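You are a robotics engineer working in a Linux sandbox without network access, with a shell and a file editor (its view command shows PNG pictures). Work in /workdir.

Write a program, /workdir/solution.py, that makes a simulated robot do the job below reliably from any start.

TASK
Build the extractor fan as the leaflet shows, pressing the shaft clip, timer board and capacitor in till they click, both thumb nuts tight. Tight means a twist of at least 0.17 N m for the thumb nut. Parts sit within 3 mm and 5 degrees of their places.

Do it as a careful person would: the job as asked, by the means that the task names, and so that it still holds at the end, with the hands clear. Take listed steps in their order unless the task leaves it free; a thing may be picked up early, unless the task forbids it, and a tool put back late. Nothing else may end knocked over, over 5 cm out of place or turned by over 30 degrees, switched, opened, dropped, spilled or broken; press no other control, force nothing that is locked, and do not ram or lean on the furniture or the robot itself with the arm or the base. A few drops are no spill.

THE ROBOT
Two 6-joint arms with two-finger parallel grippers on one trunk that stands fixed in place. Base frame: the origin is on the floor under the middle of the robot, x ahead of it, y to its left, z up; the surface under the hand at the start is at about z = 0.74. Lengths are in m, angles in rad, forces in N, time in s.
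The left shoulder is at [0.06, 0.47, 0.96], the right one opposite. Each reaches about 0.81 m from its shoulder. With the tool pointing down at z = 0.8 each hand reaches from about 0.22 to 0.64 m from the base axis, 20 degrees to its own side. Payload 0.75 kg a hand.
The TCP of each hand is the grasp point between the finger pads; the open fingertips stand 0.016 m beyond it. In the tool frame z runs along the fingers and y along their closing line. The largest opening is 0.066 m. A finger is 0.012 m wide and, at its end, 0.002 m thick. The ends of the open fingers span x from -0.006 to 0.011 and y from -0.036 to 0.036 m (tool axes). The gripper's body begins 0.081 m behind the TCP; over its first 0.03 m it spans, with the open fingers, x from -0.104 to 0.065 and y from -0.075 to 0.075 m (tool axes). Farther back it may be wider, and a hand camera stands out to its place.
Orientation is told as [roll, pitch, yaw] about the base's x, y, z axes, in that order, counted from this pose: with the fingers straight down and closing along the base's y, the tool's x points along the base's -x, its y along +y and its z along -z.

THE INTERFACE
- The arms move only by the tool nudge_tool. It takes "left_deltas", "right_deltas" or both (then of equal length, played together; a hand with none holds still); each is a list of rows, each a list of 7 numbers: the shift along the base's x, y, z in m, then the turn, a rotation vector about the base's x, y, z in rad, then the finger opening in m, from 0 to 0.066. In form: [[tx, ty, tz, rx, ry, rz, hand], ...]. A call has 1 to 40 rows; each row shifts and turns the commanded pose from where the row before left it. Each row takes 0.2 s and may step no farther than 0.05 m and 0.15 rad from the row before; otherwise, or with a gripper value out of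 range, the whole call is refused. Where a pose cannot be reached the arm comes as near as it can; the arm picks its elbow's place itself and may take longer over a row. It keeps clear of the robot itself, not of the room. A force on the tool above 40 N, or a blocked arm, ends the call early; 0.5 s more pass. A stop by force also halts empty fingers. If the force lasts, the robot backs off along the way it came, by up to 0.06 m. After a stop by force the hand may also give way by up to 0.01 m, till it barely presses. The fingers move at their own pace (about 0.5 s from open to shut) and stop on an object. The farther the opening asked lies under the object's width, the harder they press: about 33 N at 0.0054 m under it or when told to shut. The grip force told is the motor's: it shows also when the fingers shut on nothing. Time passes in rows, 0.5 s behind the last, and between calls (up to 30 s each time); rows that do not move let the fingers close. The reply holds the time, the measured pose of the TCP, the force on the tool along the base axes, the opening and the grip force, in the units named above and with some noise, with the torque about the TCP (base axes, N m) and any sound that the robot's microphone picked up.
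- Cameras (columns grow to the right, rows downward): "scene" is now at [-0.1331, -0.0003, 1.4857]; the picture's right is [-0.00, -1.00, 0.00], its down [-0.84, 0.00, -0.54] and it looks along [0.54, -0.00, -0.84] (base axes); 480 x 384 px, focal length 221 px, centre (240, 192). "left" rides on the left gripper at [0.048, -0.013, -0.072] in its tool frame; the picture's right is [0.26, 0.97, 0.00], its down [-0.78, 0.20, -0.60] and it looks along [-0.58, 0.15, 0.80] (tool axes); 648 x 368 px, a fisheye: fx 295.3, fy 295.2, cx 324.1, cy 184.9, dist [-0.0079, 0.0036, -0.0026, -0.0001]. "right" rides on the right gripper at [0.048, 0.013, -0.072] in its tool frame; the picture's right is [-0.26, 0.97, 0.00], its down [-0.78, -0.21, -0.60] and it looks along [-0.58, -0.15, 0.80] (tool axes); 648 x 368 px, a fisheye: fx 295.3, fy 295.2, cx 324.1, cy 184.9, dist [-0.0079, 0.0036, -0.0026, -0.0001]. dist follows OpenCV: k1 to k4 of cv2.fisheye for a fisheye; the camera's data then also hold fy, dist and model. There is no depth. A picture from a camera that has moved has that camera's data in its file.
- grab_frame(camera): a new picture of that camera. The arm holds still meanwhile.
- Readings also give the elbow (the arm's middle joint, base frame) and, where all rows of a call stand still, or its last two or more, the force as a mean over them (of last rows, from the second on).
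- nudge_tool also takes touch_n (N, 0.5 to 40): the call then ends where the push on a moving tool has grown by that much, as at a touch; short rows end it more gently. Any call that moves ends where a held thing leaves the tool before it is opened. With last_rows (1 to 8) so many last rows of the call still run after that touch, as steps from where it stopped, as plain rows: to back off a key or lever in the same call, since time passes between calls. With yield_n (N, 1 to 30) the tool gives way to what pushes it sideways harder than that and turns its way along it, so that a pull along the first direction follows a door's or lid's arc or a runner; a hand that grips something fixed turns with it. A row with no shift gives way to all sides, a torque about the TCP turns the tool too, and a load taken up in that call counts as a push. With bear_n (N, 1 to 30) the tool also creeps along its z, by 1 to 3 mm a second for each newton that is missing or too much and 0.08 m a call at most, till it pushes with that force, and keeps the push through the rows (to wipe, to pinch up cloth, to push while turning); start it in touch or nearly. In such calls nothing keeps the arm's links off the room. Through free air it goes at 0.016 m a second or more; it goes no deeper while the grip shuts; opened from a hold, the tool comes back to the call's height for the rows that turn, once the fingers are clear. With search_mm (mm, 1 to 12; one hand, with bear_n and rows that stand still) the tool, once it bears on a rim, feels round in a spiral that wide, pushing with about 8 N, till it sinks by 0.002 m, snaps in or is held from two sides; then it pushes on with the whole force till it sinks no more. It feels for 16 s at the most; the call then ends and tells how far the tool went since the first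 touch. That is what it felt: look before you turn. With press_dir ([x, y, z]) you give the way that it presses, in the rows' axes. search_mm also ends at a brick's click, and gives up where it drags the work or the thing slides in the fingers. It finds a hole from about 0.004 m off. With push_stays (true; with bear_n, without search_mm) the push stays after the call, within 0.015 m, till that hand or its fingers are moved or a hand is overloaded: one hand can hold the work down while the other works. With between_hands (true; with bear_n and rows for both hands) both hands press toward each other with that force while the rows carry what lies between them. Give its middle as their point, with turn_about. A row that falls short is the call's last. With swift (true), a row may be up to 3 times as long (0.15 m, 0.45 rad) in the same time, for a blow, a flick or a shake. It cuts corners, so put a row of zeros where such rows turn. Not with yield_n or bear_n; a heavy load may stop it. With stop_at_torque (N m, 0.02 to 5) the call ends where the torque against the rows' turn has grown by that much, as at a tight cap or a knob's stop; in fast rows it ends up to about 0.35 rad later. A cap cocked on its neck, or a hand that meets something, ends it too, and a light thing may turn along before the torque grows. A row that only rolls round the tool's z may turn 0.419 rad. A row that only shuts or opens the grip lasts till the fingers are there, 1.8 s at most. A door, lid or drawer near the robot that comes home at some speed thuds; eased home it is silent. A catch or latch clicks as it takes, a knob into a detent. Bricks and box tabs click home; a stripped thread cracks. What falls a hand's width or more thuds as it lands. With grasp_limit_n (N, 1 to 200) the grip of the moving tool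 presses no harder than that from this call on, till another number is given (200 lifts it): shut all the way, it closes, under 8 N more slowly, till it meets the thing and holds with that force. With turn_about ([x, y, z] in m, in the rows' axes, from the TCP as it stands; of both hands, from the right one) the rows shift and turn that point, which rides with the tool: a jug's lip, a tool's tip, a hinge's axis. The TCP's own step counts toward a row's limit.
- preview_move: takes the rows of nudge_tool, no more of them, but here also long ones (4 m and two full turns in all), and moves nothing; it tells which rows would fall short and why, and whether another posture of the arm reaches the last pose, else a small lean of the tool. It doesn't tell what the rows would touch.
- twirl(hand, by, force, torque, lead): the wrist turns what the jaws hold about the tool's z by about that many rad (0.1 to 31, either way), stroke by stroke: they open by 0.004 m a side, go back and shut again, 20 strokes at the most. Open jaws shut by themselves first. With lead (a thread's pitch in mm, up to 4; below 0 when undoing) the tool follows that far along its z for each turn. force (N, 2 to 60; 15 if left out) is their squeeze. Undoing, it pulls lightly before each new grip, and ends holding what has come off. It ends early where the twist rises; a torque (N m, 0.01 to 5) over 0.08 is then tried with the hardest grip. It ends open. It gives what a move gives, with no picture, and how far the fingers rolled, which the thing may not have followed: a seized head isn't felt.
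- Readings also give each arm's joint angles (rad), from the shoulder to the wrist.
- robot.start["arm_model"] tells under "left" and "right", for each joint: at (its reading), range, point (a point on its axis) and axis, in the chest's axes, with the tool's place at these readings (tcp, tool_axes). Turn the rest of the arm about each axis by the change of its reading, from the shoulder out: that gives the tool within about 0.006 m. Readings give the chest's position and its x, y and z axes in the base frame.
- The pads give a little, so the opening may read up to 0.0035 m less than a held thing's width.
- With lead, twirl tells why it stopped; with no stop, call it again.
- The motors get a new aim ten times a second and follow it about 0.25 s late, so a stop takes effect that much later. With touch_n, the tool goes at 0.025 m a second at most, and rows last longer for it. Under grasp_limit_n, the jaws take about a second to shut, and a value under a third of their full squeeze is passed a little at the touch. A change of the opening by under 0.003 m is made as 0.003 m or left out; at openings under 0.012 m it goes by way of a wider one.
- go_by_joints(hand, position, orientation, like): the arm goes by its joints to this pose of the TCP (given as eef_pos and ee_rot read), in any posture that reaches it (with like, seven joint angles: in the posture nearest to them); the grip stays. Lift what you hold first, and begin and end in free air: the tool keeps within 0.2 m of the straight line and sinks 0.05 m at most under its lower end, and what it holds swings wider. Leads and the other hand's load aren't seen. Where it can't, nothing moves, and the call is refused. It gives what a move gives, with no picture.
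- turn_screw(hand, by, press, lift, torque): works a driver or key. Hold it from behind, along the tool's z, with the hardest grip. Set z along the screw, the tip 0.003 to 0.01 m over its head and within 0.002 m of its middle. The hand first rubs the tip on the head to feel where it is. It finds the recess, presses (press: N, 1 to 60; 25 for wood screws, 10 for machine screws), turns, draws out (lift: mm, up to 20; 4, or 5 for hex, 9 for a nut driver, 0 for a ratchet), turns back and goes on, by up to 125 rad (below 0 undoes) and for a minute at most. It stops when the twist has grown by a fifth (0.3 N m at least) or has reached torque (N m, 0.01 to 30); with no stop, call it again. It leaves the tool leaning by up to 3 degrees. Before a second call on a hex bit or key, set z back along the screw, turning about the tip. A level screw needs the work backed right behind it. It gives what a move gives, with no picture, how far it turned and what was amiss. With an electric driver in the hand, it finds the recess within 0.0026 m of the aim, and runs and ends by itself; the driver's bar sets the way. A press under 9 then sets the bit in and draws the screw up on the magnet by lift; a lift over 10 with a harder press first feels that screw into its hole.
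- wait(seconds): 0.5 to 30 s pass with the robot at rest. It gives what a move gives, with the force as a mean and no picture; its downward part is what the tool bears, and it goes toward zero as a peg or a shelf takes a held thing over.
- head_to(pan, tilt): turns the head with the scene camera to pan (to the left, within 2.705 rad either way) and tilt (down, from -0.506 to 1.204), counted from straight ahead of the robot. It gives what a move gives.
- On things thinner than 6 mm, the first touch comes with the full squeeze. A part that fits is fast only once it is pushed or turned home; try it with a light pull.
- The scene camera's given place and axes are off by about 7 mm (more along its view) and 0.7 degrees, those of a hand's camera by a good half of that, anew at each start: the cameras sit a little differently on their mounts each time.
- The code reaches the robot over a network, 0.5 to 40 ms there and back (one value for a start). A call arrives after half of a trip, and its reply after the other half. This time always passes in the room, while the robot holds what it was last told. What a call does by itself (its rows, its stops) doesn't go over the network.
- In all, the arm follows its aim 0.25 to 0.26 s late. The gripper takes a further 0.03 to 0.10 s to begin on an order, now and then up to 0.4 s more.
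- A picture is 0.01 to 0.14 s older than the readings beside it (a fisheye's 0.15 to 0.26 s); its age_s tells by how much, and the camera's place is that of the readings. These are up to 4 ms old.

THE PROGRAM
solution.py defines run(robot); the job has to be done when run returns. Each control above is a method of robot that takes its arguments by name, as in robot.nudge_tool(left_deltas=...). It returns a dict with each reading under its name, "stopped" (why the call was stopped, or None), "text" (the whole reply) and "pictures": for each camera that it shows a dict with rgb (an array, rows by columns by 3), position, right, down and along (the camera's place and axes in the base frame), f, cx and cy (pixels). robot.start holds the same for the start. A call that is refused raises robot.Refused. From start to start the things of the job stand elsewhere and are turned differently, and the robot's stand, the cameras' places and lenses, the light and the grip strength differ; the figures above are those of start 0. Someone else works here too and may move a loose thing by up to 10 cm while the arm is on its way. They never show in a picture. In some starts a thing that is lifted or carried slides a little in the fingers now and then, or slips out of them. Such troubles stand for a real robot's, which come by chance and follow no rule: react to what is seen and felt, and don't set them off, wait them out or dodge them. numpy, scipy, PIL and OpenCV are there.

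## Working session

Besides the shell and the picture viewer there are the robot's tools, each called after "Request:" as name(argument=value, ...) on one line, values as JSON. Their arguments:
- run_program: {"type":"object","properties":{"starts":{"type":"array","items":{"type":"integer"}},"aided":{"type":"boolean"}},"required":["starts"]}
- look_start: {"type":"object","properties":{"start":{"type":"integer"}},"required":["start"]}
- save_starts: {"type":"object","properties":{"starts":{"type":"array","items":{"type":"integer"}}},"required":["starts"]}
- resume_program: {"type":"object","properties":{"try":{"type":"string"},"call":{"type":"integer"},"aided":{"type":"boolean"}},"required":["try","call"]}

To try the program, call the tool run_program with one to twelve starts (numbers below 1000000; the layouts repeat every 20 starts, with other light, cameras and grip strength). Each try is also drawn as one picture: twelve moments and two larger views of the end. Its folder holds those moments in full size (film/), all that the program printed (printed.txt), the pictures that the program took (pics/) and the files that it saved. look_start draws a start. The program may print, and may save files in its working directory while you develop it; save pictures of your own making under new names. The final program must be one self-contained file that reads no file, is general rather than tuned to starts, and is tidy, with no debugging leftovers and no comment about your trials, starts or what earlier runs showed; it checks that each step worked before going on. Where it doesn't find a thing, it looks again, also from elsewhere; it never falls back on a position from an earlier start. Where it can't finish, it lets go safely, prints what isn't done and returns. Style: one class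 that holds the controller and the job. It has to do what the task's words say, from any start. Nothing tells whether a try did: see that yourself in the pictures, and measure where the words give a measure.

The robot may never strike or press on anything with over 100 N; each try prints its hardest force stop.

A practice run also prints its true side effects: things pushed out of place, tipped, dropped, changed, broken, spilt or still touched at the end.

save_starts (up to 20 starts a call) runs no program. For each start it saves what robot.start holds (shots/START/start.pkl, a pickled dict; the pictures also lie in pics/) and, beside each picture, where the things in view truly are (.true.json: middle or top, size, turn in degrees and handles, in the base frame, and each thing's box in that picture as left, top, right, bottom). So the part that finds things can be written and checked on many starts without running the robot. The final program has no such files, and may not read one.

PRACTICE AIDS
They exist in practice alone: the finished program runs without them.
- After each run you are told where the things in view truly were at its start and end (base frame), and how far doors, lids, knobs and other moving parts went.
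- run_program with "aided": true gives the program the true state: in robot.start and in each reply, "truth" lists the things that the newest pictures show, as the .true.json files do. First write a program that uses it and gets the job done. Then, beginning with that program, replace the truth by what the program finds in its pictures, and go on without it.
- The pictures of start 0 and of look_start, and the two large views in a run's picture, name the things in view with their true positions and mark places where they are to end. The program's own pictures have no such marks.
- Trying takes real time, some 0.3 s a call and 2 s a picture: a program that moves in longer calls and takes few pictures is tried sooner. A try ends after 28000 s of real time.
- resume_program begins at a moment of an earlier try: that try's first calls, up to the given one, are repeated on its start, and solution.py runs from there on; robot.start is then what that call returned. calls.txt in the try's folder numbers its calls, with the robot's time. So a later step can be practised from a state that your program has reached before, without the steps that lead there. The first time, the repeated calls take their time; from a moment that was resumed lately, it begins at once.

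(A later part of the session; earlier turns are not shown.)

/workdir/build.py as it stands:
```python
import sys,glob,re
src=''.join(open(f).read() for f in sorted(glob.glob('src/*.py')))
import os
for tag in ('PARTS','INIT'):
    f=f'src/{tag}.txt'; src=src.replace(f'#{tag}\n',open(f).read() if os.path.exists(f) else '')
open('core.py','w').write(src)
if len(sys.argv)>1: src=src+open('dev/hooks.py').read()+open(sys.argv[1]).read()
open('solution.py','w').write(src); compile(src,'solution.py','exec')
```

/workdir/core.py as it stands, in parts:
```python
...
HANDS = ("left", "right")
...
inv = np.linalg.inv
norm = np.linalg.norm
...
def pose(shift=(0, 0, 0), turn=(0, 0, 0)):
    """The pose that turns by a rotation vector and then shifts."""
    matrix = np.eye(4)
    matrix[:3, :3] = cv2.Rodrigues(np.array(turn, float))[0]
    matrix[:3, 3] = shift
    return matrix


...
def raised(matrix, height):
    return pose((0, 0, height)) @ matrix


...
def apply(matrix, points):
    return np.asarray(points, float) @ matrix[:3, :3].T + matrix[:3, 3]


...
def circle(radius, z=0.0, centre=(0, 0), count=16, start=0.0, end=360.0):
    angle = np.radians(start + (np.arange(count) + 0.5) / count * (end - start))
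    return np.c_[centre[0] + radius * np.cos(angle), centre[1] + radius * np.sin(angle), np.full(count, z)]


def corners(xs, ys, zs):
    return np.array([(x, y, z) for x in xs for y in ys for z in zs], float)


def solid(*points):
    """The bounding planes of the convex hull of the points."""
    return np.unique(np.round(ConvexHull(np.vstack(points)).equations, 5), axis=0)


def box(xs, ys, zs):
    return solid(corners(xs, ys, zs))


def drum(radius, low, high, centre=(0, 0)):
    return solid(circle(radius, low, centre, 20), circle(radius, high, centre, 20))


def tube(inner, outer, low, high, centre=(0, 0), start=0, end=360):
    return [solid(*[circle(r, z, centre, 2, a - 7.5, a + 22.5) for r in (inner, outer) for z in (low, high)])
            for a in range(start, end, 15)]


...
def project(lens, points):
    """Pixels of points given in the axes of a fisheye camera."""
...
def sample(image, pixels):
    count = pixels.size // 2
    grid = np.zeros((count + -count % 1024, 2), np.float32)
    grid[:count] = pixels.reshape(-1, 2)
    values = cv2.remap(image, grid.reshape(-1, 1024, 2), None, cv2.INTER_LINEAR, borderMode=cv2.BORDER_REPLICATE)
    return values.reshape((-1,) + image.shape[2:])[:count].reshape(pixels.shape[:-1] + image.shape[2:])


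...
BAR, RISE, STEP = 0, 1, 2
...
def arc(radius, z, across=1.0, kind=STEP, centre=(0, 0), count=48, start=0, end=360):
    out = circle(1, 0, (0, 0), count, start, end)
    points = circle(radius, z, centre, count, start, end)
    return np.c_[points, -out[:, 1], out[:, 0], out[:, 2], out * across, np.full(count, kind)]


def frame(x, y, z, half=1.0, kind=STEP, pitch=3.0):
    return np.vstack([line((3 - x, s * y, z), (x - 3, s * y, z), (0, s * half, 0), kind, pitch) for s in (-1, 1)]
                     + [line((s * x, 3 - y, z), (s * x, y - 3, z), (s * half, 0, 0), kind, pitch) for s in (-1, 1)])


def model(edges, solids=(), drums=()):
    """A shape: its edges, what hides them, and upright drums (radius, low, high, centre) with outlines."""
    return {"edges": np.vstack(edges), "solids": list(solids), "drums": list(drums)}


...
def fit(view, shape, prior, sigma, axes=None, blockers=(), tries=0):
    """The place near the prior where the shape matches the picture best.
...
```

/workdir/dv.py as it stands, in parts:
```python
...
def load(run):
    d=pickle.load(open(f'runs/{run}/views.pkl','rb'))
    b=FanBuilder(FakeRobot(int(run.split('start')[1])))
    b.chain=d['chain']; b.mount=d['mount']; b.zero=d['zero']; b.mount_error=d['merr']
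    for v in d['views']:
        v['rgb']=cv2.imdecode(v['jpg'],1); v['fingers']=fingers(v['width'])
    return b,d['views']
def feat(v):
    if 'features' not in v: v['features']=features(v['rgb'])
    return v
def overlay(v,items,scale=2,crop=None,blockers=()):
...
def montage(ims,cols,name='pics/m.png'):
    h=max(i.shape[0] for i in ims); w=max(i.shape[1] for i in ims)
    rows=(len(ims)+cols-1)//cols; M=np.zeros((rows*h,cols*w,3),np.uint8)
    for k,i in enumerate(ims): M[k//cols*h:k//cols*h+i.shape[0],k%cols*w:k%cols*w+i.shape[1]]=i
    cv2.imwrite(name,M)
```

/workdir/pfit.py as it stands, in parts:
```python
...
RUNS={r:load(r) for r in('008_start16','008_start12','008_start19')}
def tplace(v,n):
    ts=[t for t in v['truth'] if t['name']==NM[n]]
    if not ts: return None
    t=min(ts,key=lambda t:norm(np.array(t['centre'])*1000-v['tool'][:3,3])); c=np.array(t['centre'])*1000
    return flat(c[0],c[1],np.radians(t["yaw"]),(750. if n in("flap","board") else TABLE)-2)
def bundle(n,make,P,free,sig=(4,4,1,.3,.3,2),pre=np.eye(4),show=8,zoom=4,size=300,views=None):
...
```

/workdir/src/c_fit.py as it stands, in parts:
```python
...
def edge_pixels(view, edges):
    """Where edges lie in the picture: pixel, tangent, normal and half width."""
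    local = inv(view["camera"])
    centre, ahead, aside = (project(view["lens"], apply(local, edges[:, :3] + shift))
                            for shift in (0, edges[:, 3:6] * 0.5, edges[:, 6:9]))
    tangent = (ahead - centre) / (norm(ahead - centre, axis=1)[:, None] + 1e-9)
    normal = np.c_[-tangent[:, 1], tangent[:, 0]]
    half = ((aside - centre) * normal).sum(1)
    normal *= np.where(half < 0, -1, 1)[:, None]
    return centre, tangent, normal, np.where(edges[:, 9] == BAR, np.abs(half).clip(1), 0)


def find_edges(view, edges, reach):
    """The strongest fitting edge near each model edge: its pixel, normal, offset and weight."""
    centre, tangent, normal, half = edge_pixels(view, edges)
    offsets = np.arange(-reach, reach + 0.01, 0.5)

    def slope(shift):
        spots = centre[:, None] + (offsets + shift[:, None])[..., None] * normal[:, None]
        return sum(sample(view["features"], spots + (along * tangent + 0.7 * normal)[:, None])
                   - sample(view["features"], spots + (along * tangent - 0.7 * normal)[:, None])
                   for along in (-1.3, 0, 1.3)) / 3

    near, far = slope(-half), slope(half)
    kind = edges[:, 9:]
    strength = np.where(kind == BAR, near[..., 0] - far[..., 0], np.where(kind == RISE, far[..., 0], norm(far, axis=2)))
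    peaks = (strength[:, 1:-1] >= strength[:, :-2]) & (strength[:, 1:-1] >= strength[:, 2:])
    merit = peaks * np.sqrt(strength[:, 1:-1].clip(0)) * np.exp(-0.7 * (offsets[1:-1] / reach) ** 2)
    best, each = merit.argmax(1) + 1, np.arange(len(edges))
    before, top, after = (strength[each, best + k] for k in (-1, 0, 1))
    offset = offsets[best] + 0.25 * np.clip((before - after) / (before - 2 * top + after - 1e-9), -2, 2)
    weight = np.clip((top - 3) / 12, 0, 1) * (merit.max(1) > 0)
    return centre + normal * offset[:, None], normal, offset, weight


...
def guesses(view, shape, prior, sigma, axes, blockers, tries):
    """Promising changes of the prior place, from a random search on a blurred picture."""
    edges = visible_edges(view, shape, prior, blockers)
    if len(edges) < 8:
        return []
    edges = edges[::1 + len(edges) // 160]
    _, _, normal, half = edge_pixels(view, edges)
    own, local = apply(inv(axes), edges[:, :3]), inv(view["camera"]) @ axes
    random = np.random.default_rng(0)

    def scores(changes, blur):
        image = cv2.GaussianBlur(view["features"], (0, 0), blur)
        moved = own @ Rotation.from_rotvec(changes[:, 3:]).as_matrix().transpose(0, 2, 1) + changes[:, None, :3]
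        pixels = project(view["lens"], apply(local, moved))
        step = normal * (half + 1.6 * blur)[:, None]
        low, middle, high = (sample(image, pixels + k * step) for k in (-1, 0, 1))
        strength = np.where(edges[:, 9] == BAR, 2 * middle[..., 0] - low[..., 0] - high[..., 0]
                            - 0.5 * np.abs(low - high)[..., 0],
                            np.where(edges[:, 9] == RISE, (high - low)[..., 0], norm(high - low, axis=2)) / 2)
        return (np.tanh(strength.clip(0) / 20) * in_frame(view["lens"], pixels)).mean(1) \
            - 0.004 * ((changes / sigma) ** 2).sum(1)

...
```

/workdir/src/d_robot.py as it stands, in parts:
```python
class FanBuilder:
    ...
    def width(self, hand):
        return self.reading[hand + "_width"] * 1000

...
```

View /workdir/pics/m.png

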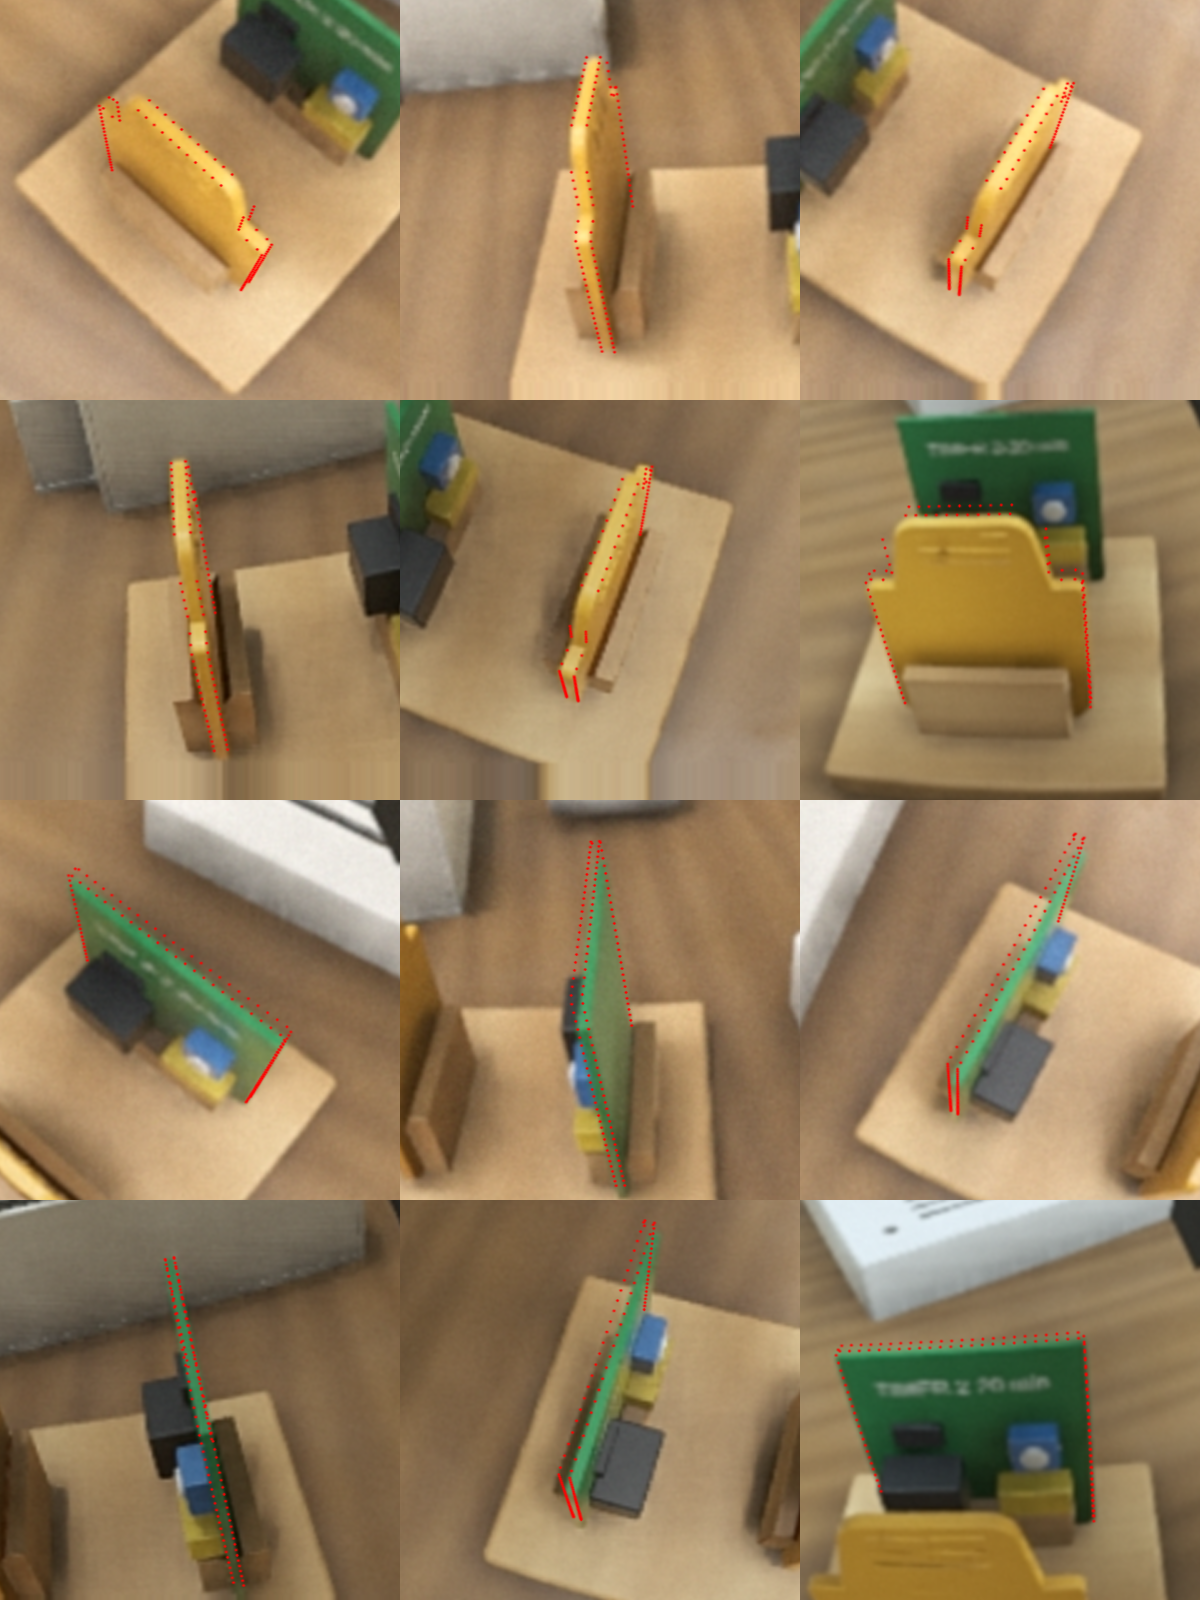

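```bash
cd /workdir && cat >> dv.py <<'E'
def ortho(v,T,z,xr,yr,s=4,grid=10):
    xs=np.arange(xr[0],xr[1],1/s); ys=np.arange(yr[1],yr[0],-1/s); X,Y=np.meshgrid(xs,ys)
    P=apply(inv(v['camera'])@T,np.dstack([X,Y,np.full_like(X,z)]).reshape(-1,3)); u=project(v['lens'],P).reshape(X.shape+(2,)).astype(np.float32)
    im=cv2.remap(v['rgb'][...,::-1].copy(),u,None,cv2.INTER_CUBIC)
    if grid:
        for x in range(int(np.ceil(xr[0]/grid))*grid,int(xr[1]),grid):
            for y in range(int(np.ceil(yr[0]/grid))*grid,int(yr[1]),grid): cv2.circle(im,(int((x-xr[0])*s),int((yr[1]-y)*s)),3 if x==0 or y==0 else 1,(0,0,255),-1)
    return im
E
cat > t14.py <<'E'
from pfit import *
O=np.zeros(2); ims=[]
def cover(p):
    return model([frame(p['x'],p['y'],p['h'],-1,RISE),frame(p['x'],p['y'],0,-1,STEP),arc(p['R'],p['H']),arc(p['R'],p['h']),*[arc(p['r'],p['h'],1,RISE,(s*p['hx'],s*p['hy']),10) for s in(-1,1)]],[box((-p['x'],p['x']),(-p['y'],p['y']),(0,p['h'])),drum(p['R'],0,p['H'])],[(p['R'],p['h'],p['H'],O)])
P=dict(x=93.6,y=78.6,h=28,R=17,H=41,r=3,hx=75,hy=60)
bundle('cover',cover,P,list(P),sig=(4,4,1,.3,.3,1),show=6,zoom=1,size=400)
b,V=RUNS['008_start16']
for v in [v for v in V if v.get('name')=='cover'][:6:2]:
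    T=tplace(v,'cover'); T=fit(v,cover(P),T,np.array((4,4,1,.3,.3,1)),tries=900)['place']
    ims.append(ortho(v,T,P['h'],(-100,100),(-85,85),3))
ims.append(overlay(v,[(cover(P),T)],0.92))
montage(ims,2)
E
time python3 t14.py
```

```text
cover 9 {'x': 92.77, 'y': 77.81, 'h': 26.02, 'R': 17.43, 'H': 40.49, 'r': 2.83, 'hx': 75.48, 'hy': 60.63}
   008_start12 [-2.83 -3.53  0.52 -0.16  0.08 -0.42] [0.26 0.28 0.4  0.1  0.12 0.08]
   008_start16 [-5.27  0.38 -0.55  0.08 -0.11 -0.2 ] [0.29 0.14 0.36 0.05 0.08 0.02]
   008_start19 [ 1.    2.08 -2.22 -0.26 -0.03  0.04] [0. 0. 0. 0. 0. 0.]
real	0m3.252s
user	0m3.866s
sys	0m0.186s
```

View /workdir/pics/m.png

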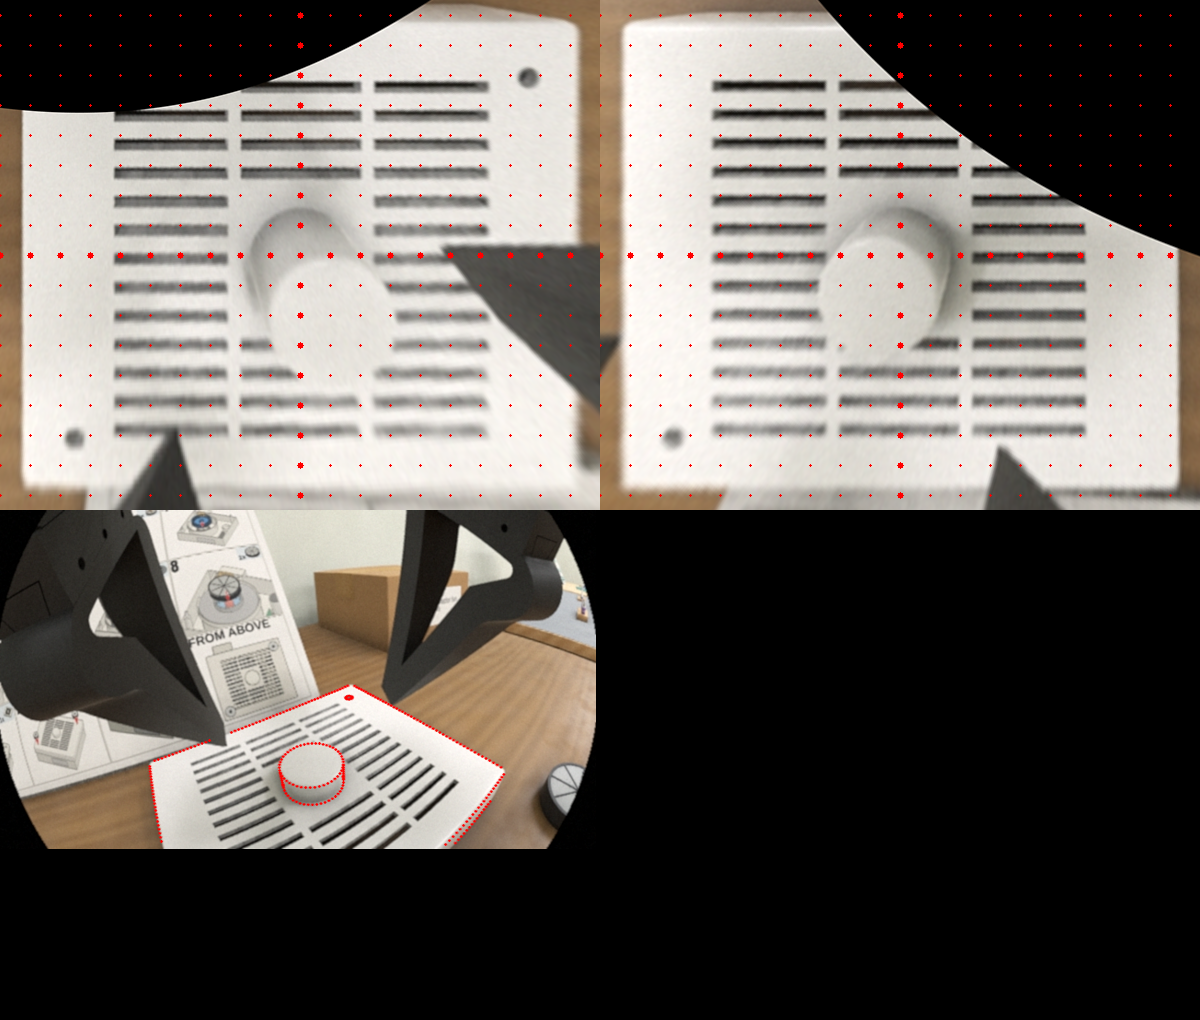

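```bash
cd /workdir && cat > src/b_shapes.py <<'E'

# ---------------------------------------------------------------- models of the parts
# An edge is a row: point, tangent, a vector across it, kind. A BAR is a bright strip and a SLOT a dark one,
# that vector being the half width. A STEP is a change of any sort. The other kinds tell how the picture
# changes along the vector: it gets brighter, darker, or takes on a colour.
BAR, SLOT, STEP, RISE, FALL, RED, GREEN, BLUE, ORANGE = range(9)
CONTRAST = np.array([(0.5, 0, 0), (-0.5, 0, 0), (0, 0, 0), (1, 0, 0), (-1, 0, 0),
                     (0, 0.3, -1), (0, -0.3, 1), (0, -1, 0), (0, 1, 0.5)]) * np.array([2, 2, 1, 1, 1, 1, 1, 1, 1])[:, None]
UP = np.array([0.0, 0.0, 1.0])


def line(start, end, across=UP, kind=STEP, pitch=3.0):
    start, end = np.array(start, float), np.array(end, float)
    count = max(2, int(norm(end - start) / pitch))
    points = start + np.outer((np.arange(count) + 0.5) / count, end - start)
    return np.c_[points, np.tile(np.r_[(end - start) / norm(end - start), across, kind], (count, 1))]


def arc(radius, z, across=-1.0, kind=STEP, centre=(0, 0), count=48, start=0, end=360):
    out = circle(1, 0, (0, 0), count, start, end)
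    points = circle(radius, z, centre, count, start, end)
    return np.c_[points, -out[:, 1], out[:, 0], out[:, 2], out * across, np.full(count, kind)]


def frame(x, y, z, across=-1.0, kind=STEP, pitch=3.0):
    return np.vstack([line((3 - x, s * y, z), (x - 3, s * y, z), (0, s * across, 0), kind, pitch) for s in (-1, 1)]
                     + [line((s * x, 3 - y, z), (s * x, y - 3, z), (s * across, 0, 0), kind, pitch) for s in (-1, 1)])


def creases(edges, face):
    """Edges between a face and the side that their vector points away from; they count where they are an outline."""
    return np.c_[edges, np.tile(face, (len(edges), 1))]


def plate(border, face, kind, pitch=1.5):
    """The creases of a flat plate; face is half its thickness and the border runs clockwise about it."""
    face, rows = np.array(face, float), []
    for start, end in border:
        inward = np.cross(np.subtract(end, start), face)
        for side in (-face, face):
            rows.append(creases(line(start + side, end + side, inward / norm(inward), kind, pitch), side / norm(side)))
    return np.vstack(rows)


def model(edges=(), solids=(), drums=(), outlines=()):
    """A shape: its edges, what hides them, upright drums (radius, low, high, kind) and creases."""
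    outlines = list(outlines)
    for radius, low, high, kind in drums:
        count = int(np.clip(4 * radius, 12, 64))
        outlines += [creases(arc(radius, z, -1, kind, count=count), face) for z, face in ((low, -UP), (high, UP))]
    return {"edges": np.vstack([np.zeros((0, 10)), *edges]), "solids": list(solids), "drums": list(drums),
            "creases": np.vstack([np.zeros((0, 13)), *outlines])}


def outline(shape, eye):
    """The edges of a shape together with its outline as it looks from the eye."""
    rows = shape["creases"].copy()
    sight = eye - rows[:, :3]
    rim = ((sight * rows[:, 6:9]).sum(1) < 0) != ((sight * rows[:, 10:]).sum(1) > 0)
    rows[:, 6:9] -= rows[:, 10:]
    edges = [shape["edges"], rows[rim, :10]]
    for radius, low, high, kind in shape["drums"]:
        if norm(eye[:2]) > 1.1 * radius:
            for side in (-1, 1):
                angle = np.arctan2(eye[1], eye[0]) + side * np.arccos(radius / norm(eye[:2]))
                out = np.array([np.cos(angle), np.sin(angle), 0])
                edges.append(line(radius * out + (low + 1) * UP, radius * out + (high - 1) * UP, -out, kind, 1.5))
    return np.vstack(edges)


AXIS = (-22.0, 0.0)
SOCKET = (60.0, 26.0)
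STUDS = ((75.0, 60.0), (-75.0, -60.0))

RIM = [frame(88.75, 73.75, 52, 1.25, BAR), arc(55.7, 56.3, 1.1, BAR, AXIS, 80, -178, 88),
       line((-74.3, 3, 50.3), (-74.3, 70, 50.3), (1.25, 0, 0), BAR),
       line((-23.5, 60, 50.3), (-23.5, 70, 50.3), (1.25, 0, 0), BAR),
       line((-69, 98.1, 43.3), (-28, 98.1, 43.3), (0, -1, 0), RISE),
       line((-72, 78, 43.3), (-72, 95, 43.3), (1, 0, 0), RISE),
       line((-25.1, 78, 43.3), (-25.1, 95, 43.3), (-1, 0, 0), RISE),
       *[arc(5.5, 69.6, -1, RISE, stud, 12) for stud in STUDS]]
FITTINGS = [arc(51.5, 51, 1.5, BAR, AXIS, 40, -178, 88), arc(25, 11.4, 1.1, BAR, AXIS, 40),
            arc(14.7, 20.3, 1, BAR, SOCKET, 24), line((65.6, -8, 18.8), (65.6, -58, 18.8), (1, 0, 0), RISE),
            line((52, -8, 5), (52, -58, 5), (-1, 0, 0), RISE), line((54, -4.1, 18.8), (65, -4.1, 18.8), (0, 1, 0), RISE)]
WALLS = [*[box((-90, 90), (s * 72.5, s * 75), (0, 52)) for s in (-1, 1)],
         *[box((s * 87.5, s * 90), (-75, 75), (0, 52)) for s in (-1, 1)],
         *tube(53.7, 57, 0, 56.3, AXIS, -180, 90), *tube(50.5, 54, 0, 50.5, AXIS, -180, 90),
         box((-75.6, -73), (0, 73), (0, 50.3)), box((-24.8, -22.2), (52, 73), (0, 50.3)),
         *[drum(5.5, 0, 69.6, stud) for stud in STUDS], *[drum(3, 69, 84, stud) for stud in STUDS],
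         box((-72, -25), (75, 98), (0, 43.3))]
SLOTS = [(a, b, 9.5 * row) for a, b in ((-62, -24.3), (-20, 20), (24.3, 62)) for row in range(-6, 7)
         if a != -20 or abs(row) > 2]
FLAP_BORDER = [((22.7, 0, 2), (22.7, 0, 44)), ((22.7, 0, 44.5), (17.5, 0, 44.5)), ((16.2, 0, 46), (16.2, 0, 57)),
               ((11, 0, 62), (-11, 0, 62)), ((-16.2, 0, 57), (-16.2, 0, 46)), ((-17.5, 0, 44.5), (-22.7, 0, 44.5)),
               ((-22.7, 0, 44), (-22.7, 0, 2)), ((-21, 0, 0), (21, 0, 0))]
BOARD_BORDER = [((0, -25, 1), (0, -25, 58)), ((0, -25, 58), (0, 25, 58)), ((0, 25, 58), (0, 25, 1))]

SHAPES = {
    "housing": model(RIM + FITTINGS, WALLS),
    "mount": model([arc(19, 0, 1, FALL), arc(19, 17.3, 1, RISE, count=24)], tube(19, 23, 0, 17.3), [(23, 0, 17.3, FALL)]),
    "motor": model([arc(18, 20.4), arc(7, 21.3, -1, ORANGE, count=24)], [drum(18, 0, 20.4), drum(3, 0, 46)],
                   [(2.9, 23, 45.8, STEP)]),
    "impeller": model([arc(38.2, 21, -1, STEP, count=64), arc(35.5, 21, 1, RISE), arc(8, 16, -1, RISE, count=24),
                       arc(3.1, 16, 1, RISE, count=12)], [drum(8, 0, 16), *tube(31, 37, 0, 20), drum(38, 0, 2)],
                      [(38.2, 0, 21, BLUE)]),
    "clip": model([], [drum(7.4, 0, 12)], [(7.4, 0, 11.7, RED)]),
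    "capacitor": model([arc(11, 54, 1, RISE, count=32)], [drum(12.5, 0, 54)], [(12.7, 0, 54, STEP)]),
    "ring": model([arc(53.2, 2.4, count=64), arc(24.95, 14, 1.2, BAR), arc(23.75, 0)],
                  [*tube(23.8, 26.1, 0, 14), *tube(24, 53, 0, 2.4)]),
    "filter": model([arc(26.5, 14, -1, RISE, count=64)], [drum(29, 0, 14)], [(29, 0, 14, FALL)]),
    "nut": model([arc(12.2, 14, -1, RISE), arc(2.4, 14, 1, RISE, count=12)], [drum(12, 0, 14)]),
    "flap": model([], [box((-22.7, 22.7), (-1.5, 1.5), (0, 44.5)), box((-16, 16), (-1.5, 1.5), (0, 62))],
                  outlines=[plate(FLAP_BORDER, (0, 1.5, 0), ORANGE)]),
    "board": model([], [box((-0.8, 0.8), (-25, 25), (0, 58)), box((0, 12), (-21, -3), (18, 30)),
                        box((0, 8), (4, 20), (18, 36))], outlines=[plate(BOARD_BORDER, (0.8, 0, 0), GREEN)]),
    "cover": model([frame(92.8, 77.8, 26.3, -1, RISE, 4), *[arc(2.8, 26.3, 1, RISE, stud, 10) for stud in STUDS],
                    *[line((a + 2, y, 26.3), (b - 2, y, 26.3), (0, 1.8, 0), SLOT, 8) for a, b, y in SLOTS],
                    *[line((x, y - 1, 26.3), (x, y + 1, 26.3), (side, 0, 0), RISE)
                      for a, b, y in SLOTS for x, side in ((a, -1), (b, 1))]],
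                   [box((-93, 93), (-78, 78), (0, 26.3)), drum(17.2, 0, 41)]),
#PARTS
}

FINGER = [np.vstack([corners((-3, 7), (0, 1.5), (16,)), corners((-27, 17), (3, 22), (-36,))]),
          np.vstack([corners((-27, 17), (3, 22), (-33,)), corners((-35, 26), (4, 25), (-44, -70))])]


def fingers(width):
    return [solid((piece + (0, width / 2, 0)) * (1, side, 1)) for piece in FINGER for side in (-1, 1)]

E
python3 - <<'E'
s=open('src/b_shapes.py').read()
s=s.replace("""CONTRAST = np.array([(0.5, 0, 0), (-0.5, 0, 0), (0, 0, 0), (1, 0, 0), (-1, 0, 0),
                     (0, 0.3, -1), (0, -0.3, 1), (0, -1, 0), (0, 1, 0.5)]) * np.array([2, 2, 1, 1, 1, 1, 1, 1, 1])[:, None]
""","""CONTRAST = np.array([(1, 0, 0), (-1, 0, 0), (0, 0, 0), (1, 0, 0), (-1, 0, 0),
                     (0, 0.3, -1), (0, -0.3, 1), (0, -1, 0), (0, 1, 0.5)])
""")
open('src/b_shapes.py','w').write(s)
s=open('src/c_fit.py').read()
s=s.replace("np.where(edges[:, 9] == BAR, np.abs(half).clip(1), 0)","np.where(edges[:, 9] <= SLOT, np.abs(half).clip(1), 0)")
s=s.replace("""    near, far = slope(-half), slope(half)
    kind = edges[:, 9:]
    strength = np.where(kind == BAR, near[..., 0] - far[..., 0], np.where(kind == RISE, far[..., 0], norm(far, axis=2)))
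""","""    kind = edges[:, 9:].astype(int)
    change = slope(-half) - (slope(half) * (kind <= SLOT)[..., None] if (kind <= SLOT).any() else 0)
    strength = np.where(kind == STEP, norm(change, axis=2), (change * CONTRAST[kind]).sum(2))
""")
s=s.replace("""        low, middle, high = (sample(image, pixels + k * step) for k in (-1, 0, 1))
        strength = np.where(edges[:, 9] == BAR, 2 * middle[..., 0] - low[..., 0] - high[..., 0]
                            - 0.5 * np.abs(low - high)[..., 0],
                            np.where(edges[:, 9] == RISE, (high - low)[..., 0], norm(high - low, axis=2)) / 2)
""","""        low, middle, high = (sample(image, pixels + k * step) for k in (-1, 0, 1))
        ridge, slope = (((change * CONTRAST[kind]).sum(2)) for change in (2 * middle - low - high, high - low))
        strength = np.where(kind <= SLOT, ridge - np.abs(slope) / 2, np.where(kind == STEP, norm(high - low, axis=2), slope) / 2)
""")
s=s.replace("    random = np.random.default_rng(0)\n","    kind, random = edges[:, 9].astype(int), np.random.default_rng(0)\n")
open('src/c_fit.py','w').write(s)
E
python3 build.py && cat > t15.py <<'E'
from pfit import *
pre={'capacitor':pose((0,0,12.5),(0,np.pi/2,0))@pose((0,0,-27)),'board':pose((-5.5,0,0),(0,0.033,0))}
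ims=[]
for n in SHAPES:
    if n=='housing': continue
    out=[]
    for r,(b,V) in RUNS.items():
        D=[]
        for v in V:
            if v.get('name')!=n: continue
            T=tplace(v,n)
            if T is None: continue
            T=T@pre.get(n,np.eye(4)); f=fit(feat(v),SHAPES[n],T,np.array((4,4,1.,.3,.3,2)),axes=pose(T[:3,3]),tries=900)
            D.append(np.r_[f['change'][:3],f['found'],f['match']]); 
            if n in('flap','board','cover') and r=='008_start12' and len(D)<5: ims.append(overlay(v,[(SHAPES[n],f['place'])],2 if n!='cover' else 0.8,(300,300)))
        if D: D=np.array(D); out.append('%s sd%s m%.2f'%(D.mean(0)[:4],D.std(0)[:3],D[:,4].min()))
    print(n,*out)
montage(ims,4)
E
python3 t15.py
```

```text
mount [-4.93  0.4  -0.81 91.62] sd[0.36 0.52 0.11] m0.63 [ 2.35 -2.54 -0.18 74.39] sd[0.28 0.39 0.25] m0.47 [-0.92  3.07  0.07 72.11] sd[0.28 0.1  0.18] m0.39
motor [-3.59 -0.31 -0.41 84.83] sd[0.43 0.18 0.14] m0.80 [ 2.53 -3.75 -0.02 78.83] sd[0.23 0.09 0.34] m0.70 [-1.31  2.22 -0.27 82.91] sd[0.31 0.4  0.23] m0.75
impeller [ -2.29  -1.2    0.43 159.73] sd[0.37 0.43 0.53] m0.84 [  2.97  -1.76   0.87 184.45] sd[0.17 0.33 0.27] m0.77 [ -2.08   3.01   0.45 210.68] sd[0.17 0.04 0.03] m0.88
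clip [ 0.55  2.76 -0.12 30.14] sd[0.41 0.35 0.13] m0.67
capacitor [ -4.67  -2.14   0.17 106.58] sd[0.42 0.6  0.43] m0.74 [ 0.11 -4.18  0.4  97.67] sd[0.64 0.71 0.51] m0.74 [ 0.46  0.81 -0.25 96.22] sd[0.33 0.22 0.26] m0.75
ring [ -3.86  -1.8    0.45 120.3 ] sd[0.37 0.34 0.18] m0.92 [  3.38  -4.13   0.82 112.02] sd[0.22 0.12 0.18] m0.84 [ -1.73   2.79   0.41 119.78] sd[0.22 0.15 0.11] m0.93
filter [ -4.51  -0.4    0.03 119.07] sd[0.22 0.47 0.21] m0.76 [ -2.54  -1.85   1.27 117.73] sd[0.21 0.25 0.12] m0.76 [  1.01   1.74  -1.15 119.46] sd[0.43 0.22 0.61] m0.77
nut [-4.2  -1.92  0.19 56.89] sd[0.24 0.29 0.22] m0.91 [ 2.4  -2.12  0.67 52.81] sd[0.16 0.22 0.03] m0.84 [-0.47  1.89  0.24 56.32] sd[0.1  0.27 0.16] m0.88
flap [-4.14 -0.34 -0.12 61.05] sd[0.84 0.67 0.28] m0.44 [-0.47 -1.68 -0.12 63.33] sd[0.61 1.54 0.29] m0.45 [ 0.51  0.67 -0.32 61.47] sd[0.95 0.7  0.22] m0.48
board [-3.63 -0.78 -0.3  80.59] sd[0.72 0.64 0.5 ] m0.54 [ 1.31 -2.24  0.05 79.33] sd[0.59 1.05 0.21] m0.53 [ 1.61  0.74 -0.65 87.42] sd[1.06 0.22 0.55] m0.80
cover [ -4.7    0.02  -0.47 279.61] sd[0.52 0.4  0.16] m0.77 [ -2.8   -3.55   0.7  232.17] sd[0.23 0.25 0.37] m0.70 [  1.5    2.11  -2.36 329.78] sd[0. 0. 0.] m0.86
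```

View /workdir/pics/m.png

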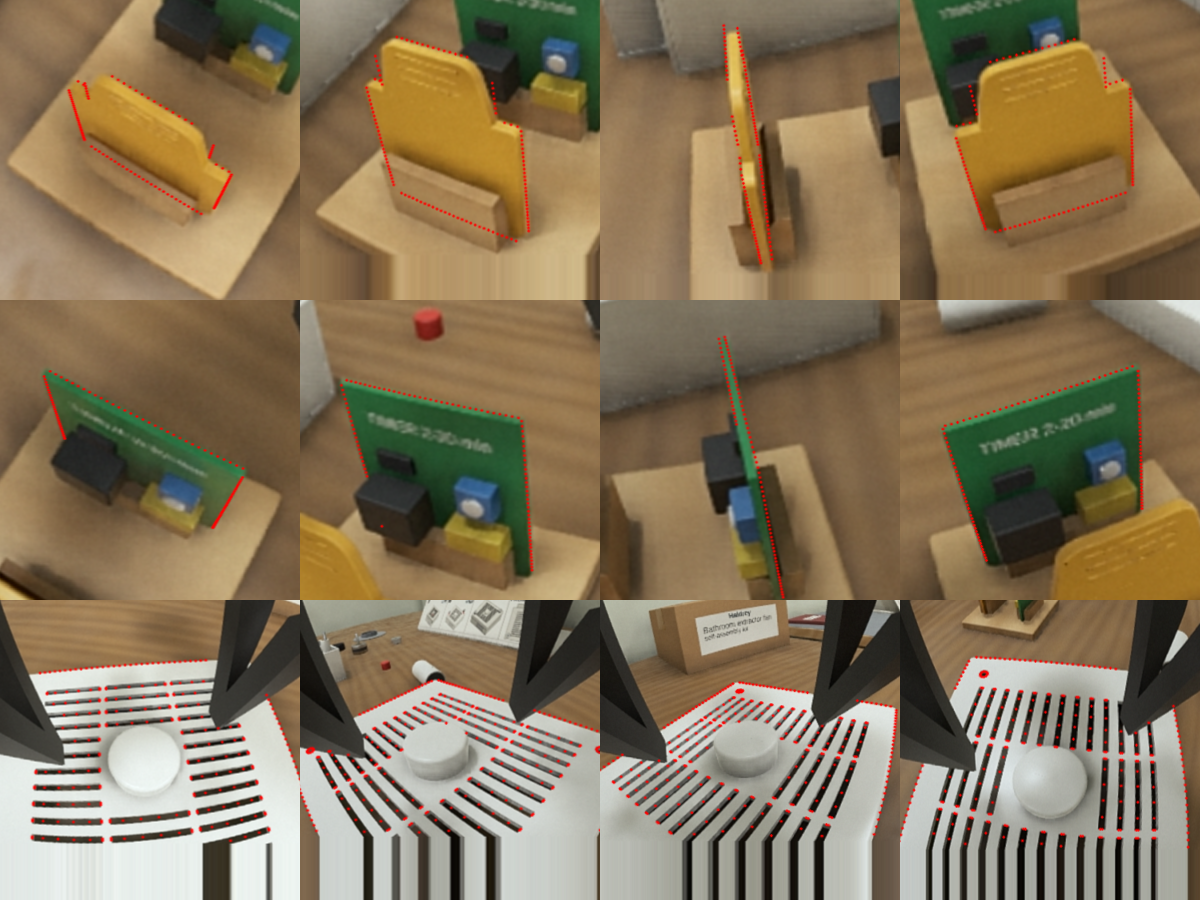

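```bash
cd /workdir && cat > t16.py <<'E'
from pfit import *
ims=[]
b,V=RUNS['008_start19']
for n,pre,rot in(('flap',np.eye(4),pose(turn=(np.pi/2,0,0))),('board',pose((-5.5,0,0)),pose(turn=(0,0,np.pi/2))@pose(turn=(np.pi/2,0,0)))):
  for r in('008_start19','008_start12'):
    b,V=RUNS[r]; v=[v for v in V if v.get('name')==n][1]
    T=tplace(v,n)@pre; f=fit(feat(v),SHAPES[n],T,np.array((4,4,.5,1.5,1.5,1)),tries=900); print(n,f['change'][:3],np.degrees(f['change'][3:]))
    ims.append(ortho(v,f['place']@rot,1.5 if n=='flap' else .8,(-30,30),(-4,66),5))
b,V=RUNS['008_start16']
for v in (V[1],V[2],V[6],V[7]):
    H=raised(v['where']['housing'],-2); f=fit(feat(v),SHAPES['housing'],H,np.array((5,5,2,1,1,1)),tries=900)
    ims.append(ortho(v,f['place'],18.8,(30,90),(-75,45),5))
montage(ims,4)
E
python3 t16.py
```

```text
flap [-1.74 -0.44 -0.06] [-0.9  -0.08  0.24]
flap [ 1.8   1.1  -0.18] [ 0.76  0.4  -0.63]
board [-0.63 -0.62 -0.06] [0.11 1.79 0.03]
board [-0.79  2.35 -0.18] [-0.    0.53 -0.58]
```

View /workdir/pics/m.png

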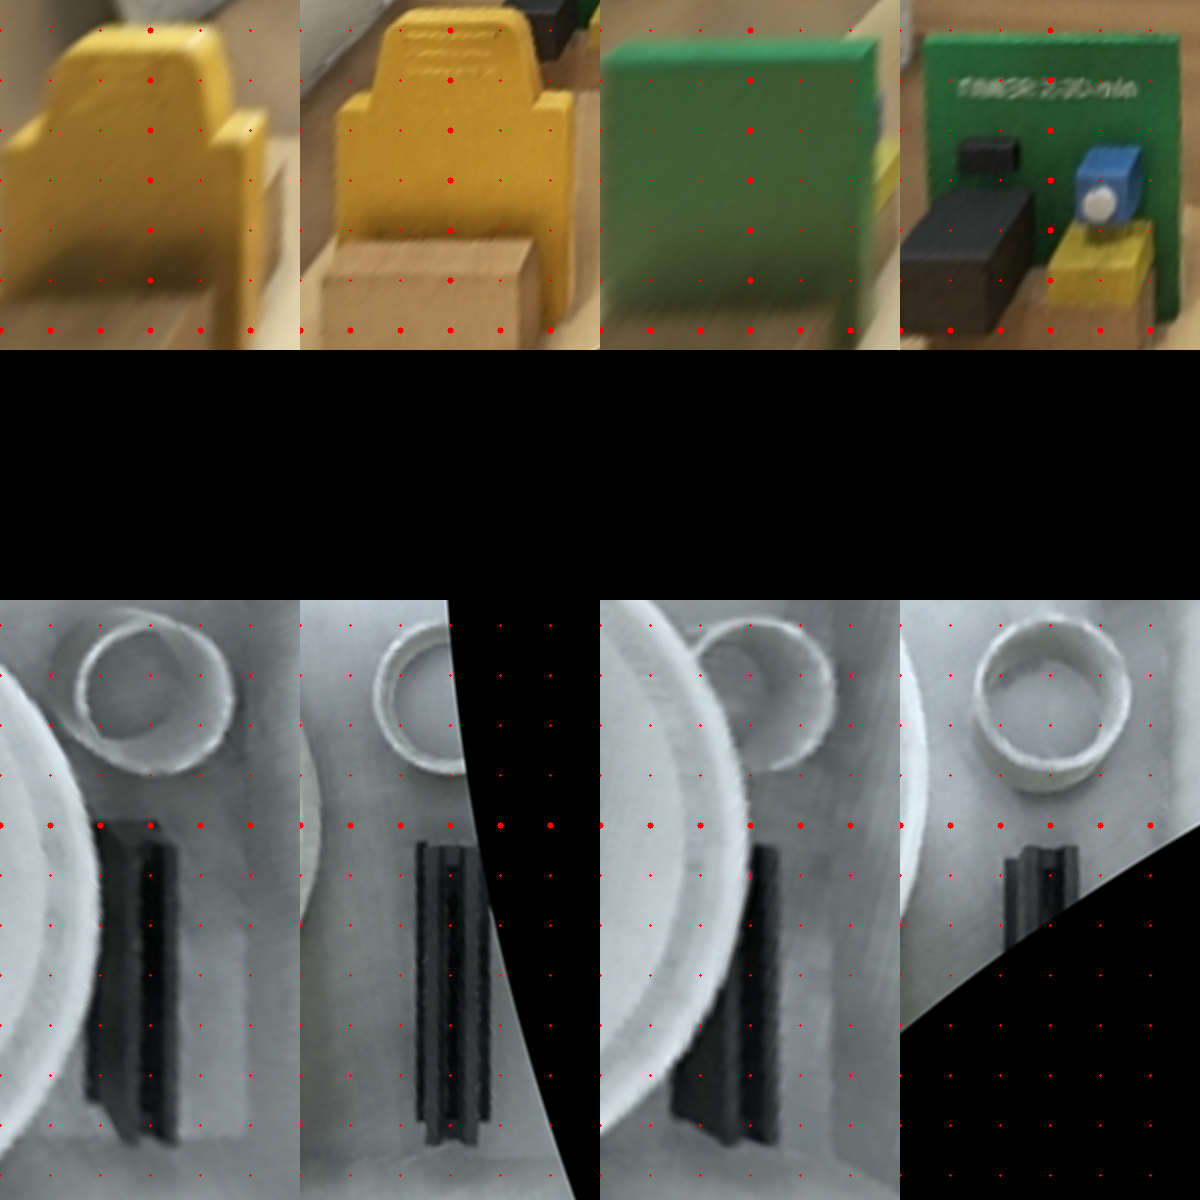

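```bash
cd /workdir && python3 - <<'E'
s=open('src/b_shapes.py').read()
a=s.index('FLAP_BORDER ='); b=s.index('BOARD_BORDER =')
s=s[:a]+'''FLAP_BORDER = [((22.7, 0, 2), (22.7, 0, 44)), ((22.7, 0, 44.5), (17.5, 0, 44.5)), ((15.7, 0, 46), (13.4, 0, 58)),
               ((9, 0, 62), (-9, 0, 62)), ((-13.4, 0, 58), (-15.7, 0, 46)), ((-17.5, 0, 44.5), (-22.7, 0, 44.5)),
               ((-22.7, 0, 44), (-22.7, 0, 2))]
'''+s[b:]
s=s.replace("box((-16, 16), (-1.5, 1.5), (0, 62))","box((-13, 13), (-1.5, 1.5), (0, 62))")
open('src/b_shapes.py','w').write(s)
E
python3 build.py; cat > t17.py <<'E'
from dv import *
ims=[]
for r in('008_start16','008_start12','008_start19'):
    b,V=load(r)
    for h in HANDS:
        vs=[v for v in V if v['hand']==h]; v=vs[-1]
        rgb=np.percentile(np.array([x['rgb'] for x in vs]),70,axis=0).astype(np.uint8); rgb=(255*(rgb/255)**0.6).astype(np.uint8)
        L=inv(v['camera'])@v['tool']
        for side in(-1,1):
            pts=np.vstack([corners((-3,7),(0,1.5),(16,)),corners((-10,10),(0.9,8),(0,))])*(1,side,1)+(0,side*v['width']/2,0)
            u=project(v['lens'],apply(L,pts)); c=project(v['lens'],apply(L,(0,side*35,6))); s=4
            M=np.array([[-s,0,150+s*c[0]],[0,-s,150+s*c[1]]]); im=cv2.warpAffine(rgb[...,::-1],M,(300,300),flags=cv2.INTER_CUBIC)
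            for p in u: q=M@np.r_[p,1]; cv2.circle(im,(int(q[0]),int(q[1])),2,(0,0,255),-1)
            ims.append(im)
montage(ims,4)
print(b.chain['left']['range'])
E
python3 t17.py
```

```text
[[-3.05  3.05]
 [-1.82  1.22]
 [ 0.03  3.11]
 [-3.05  3.05]
 [-1.83  2.2 ]
 [-3.05  3.05]]
```

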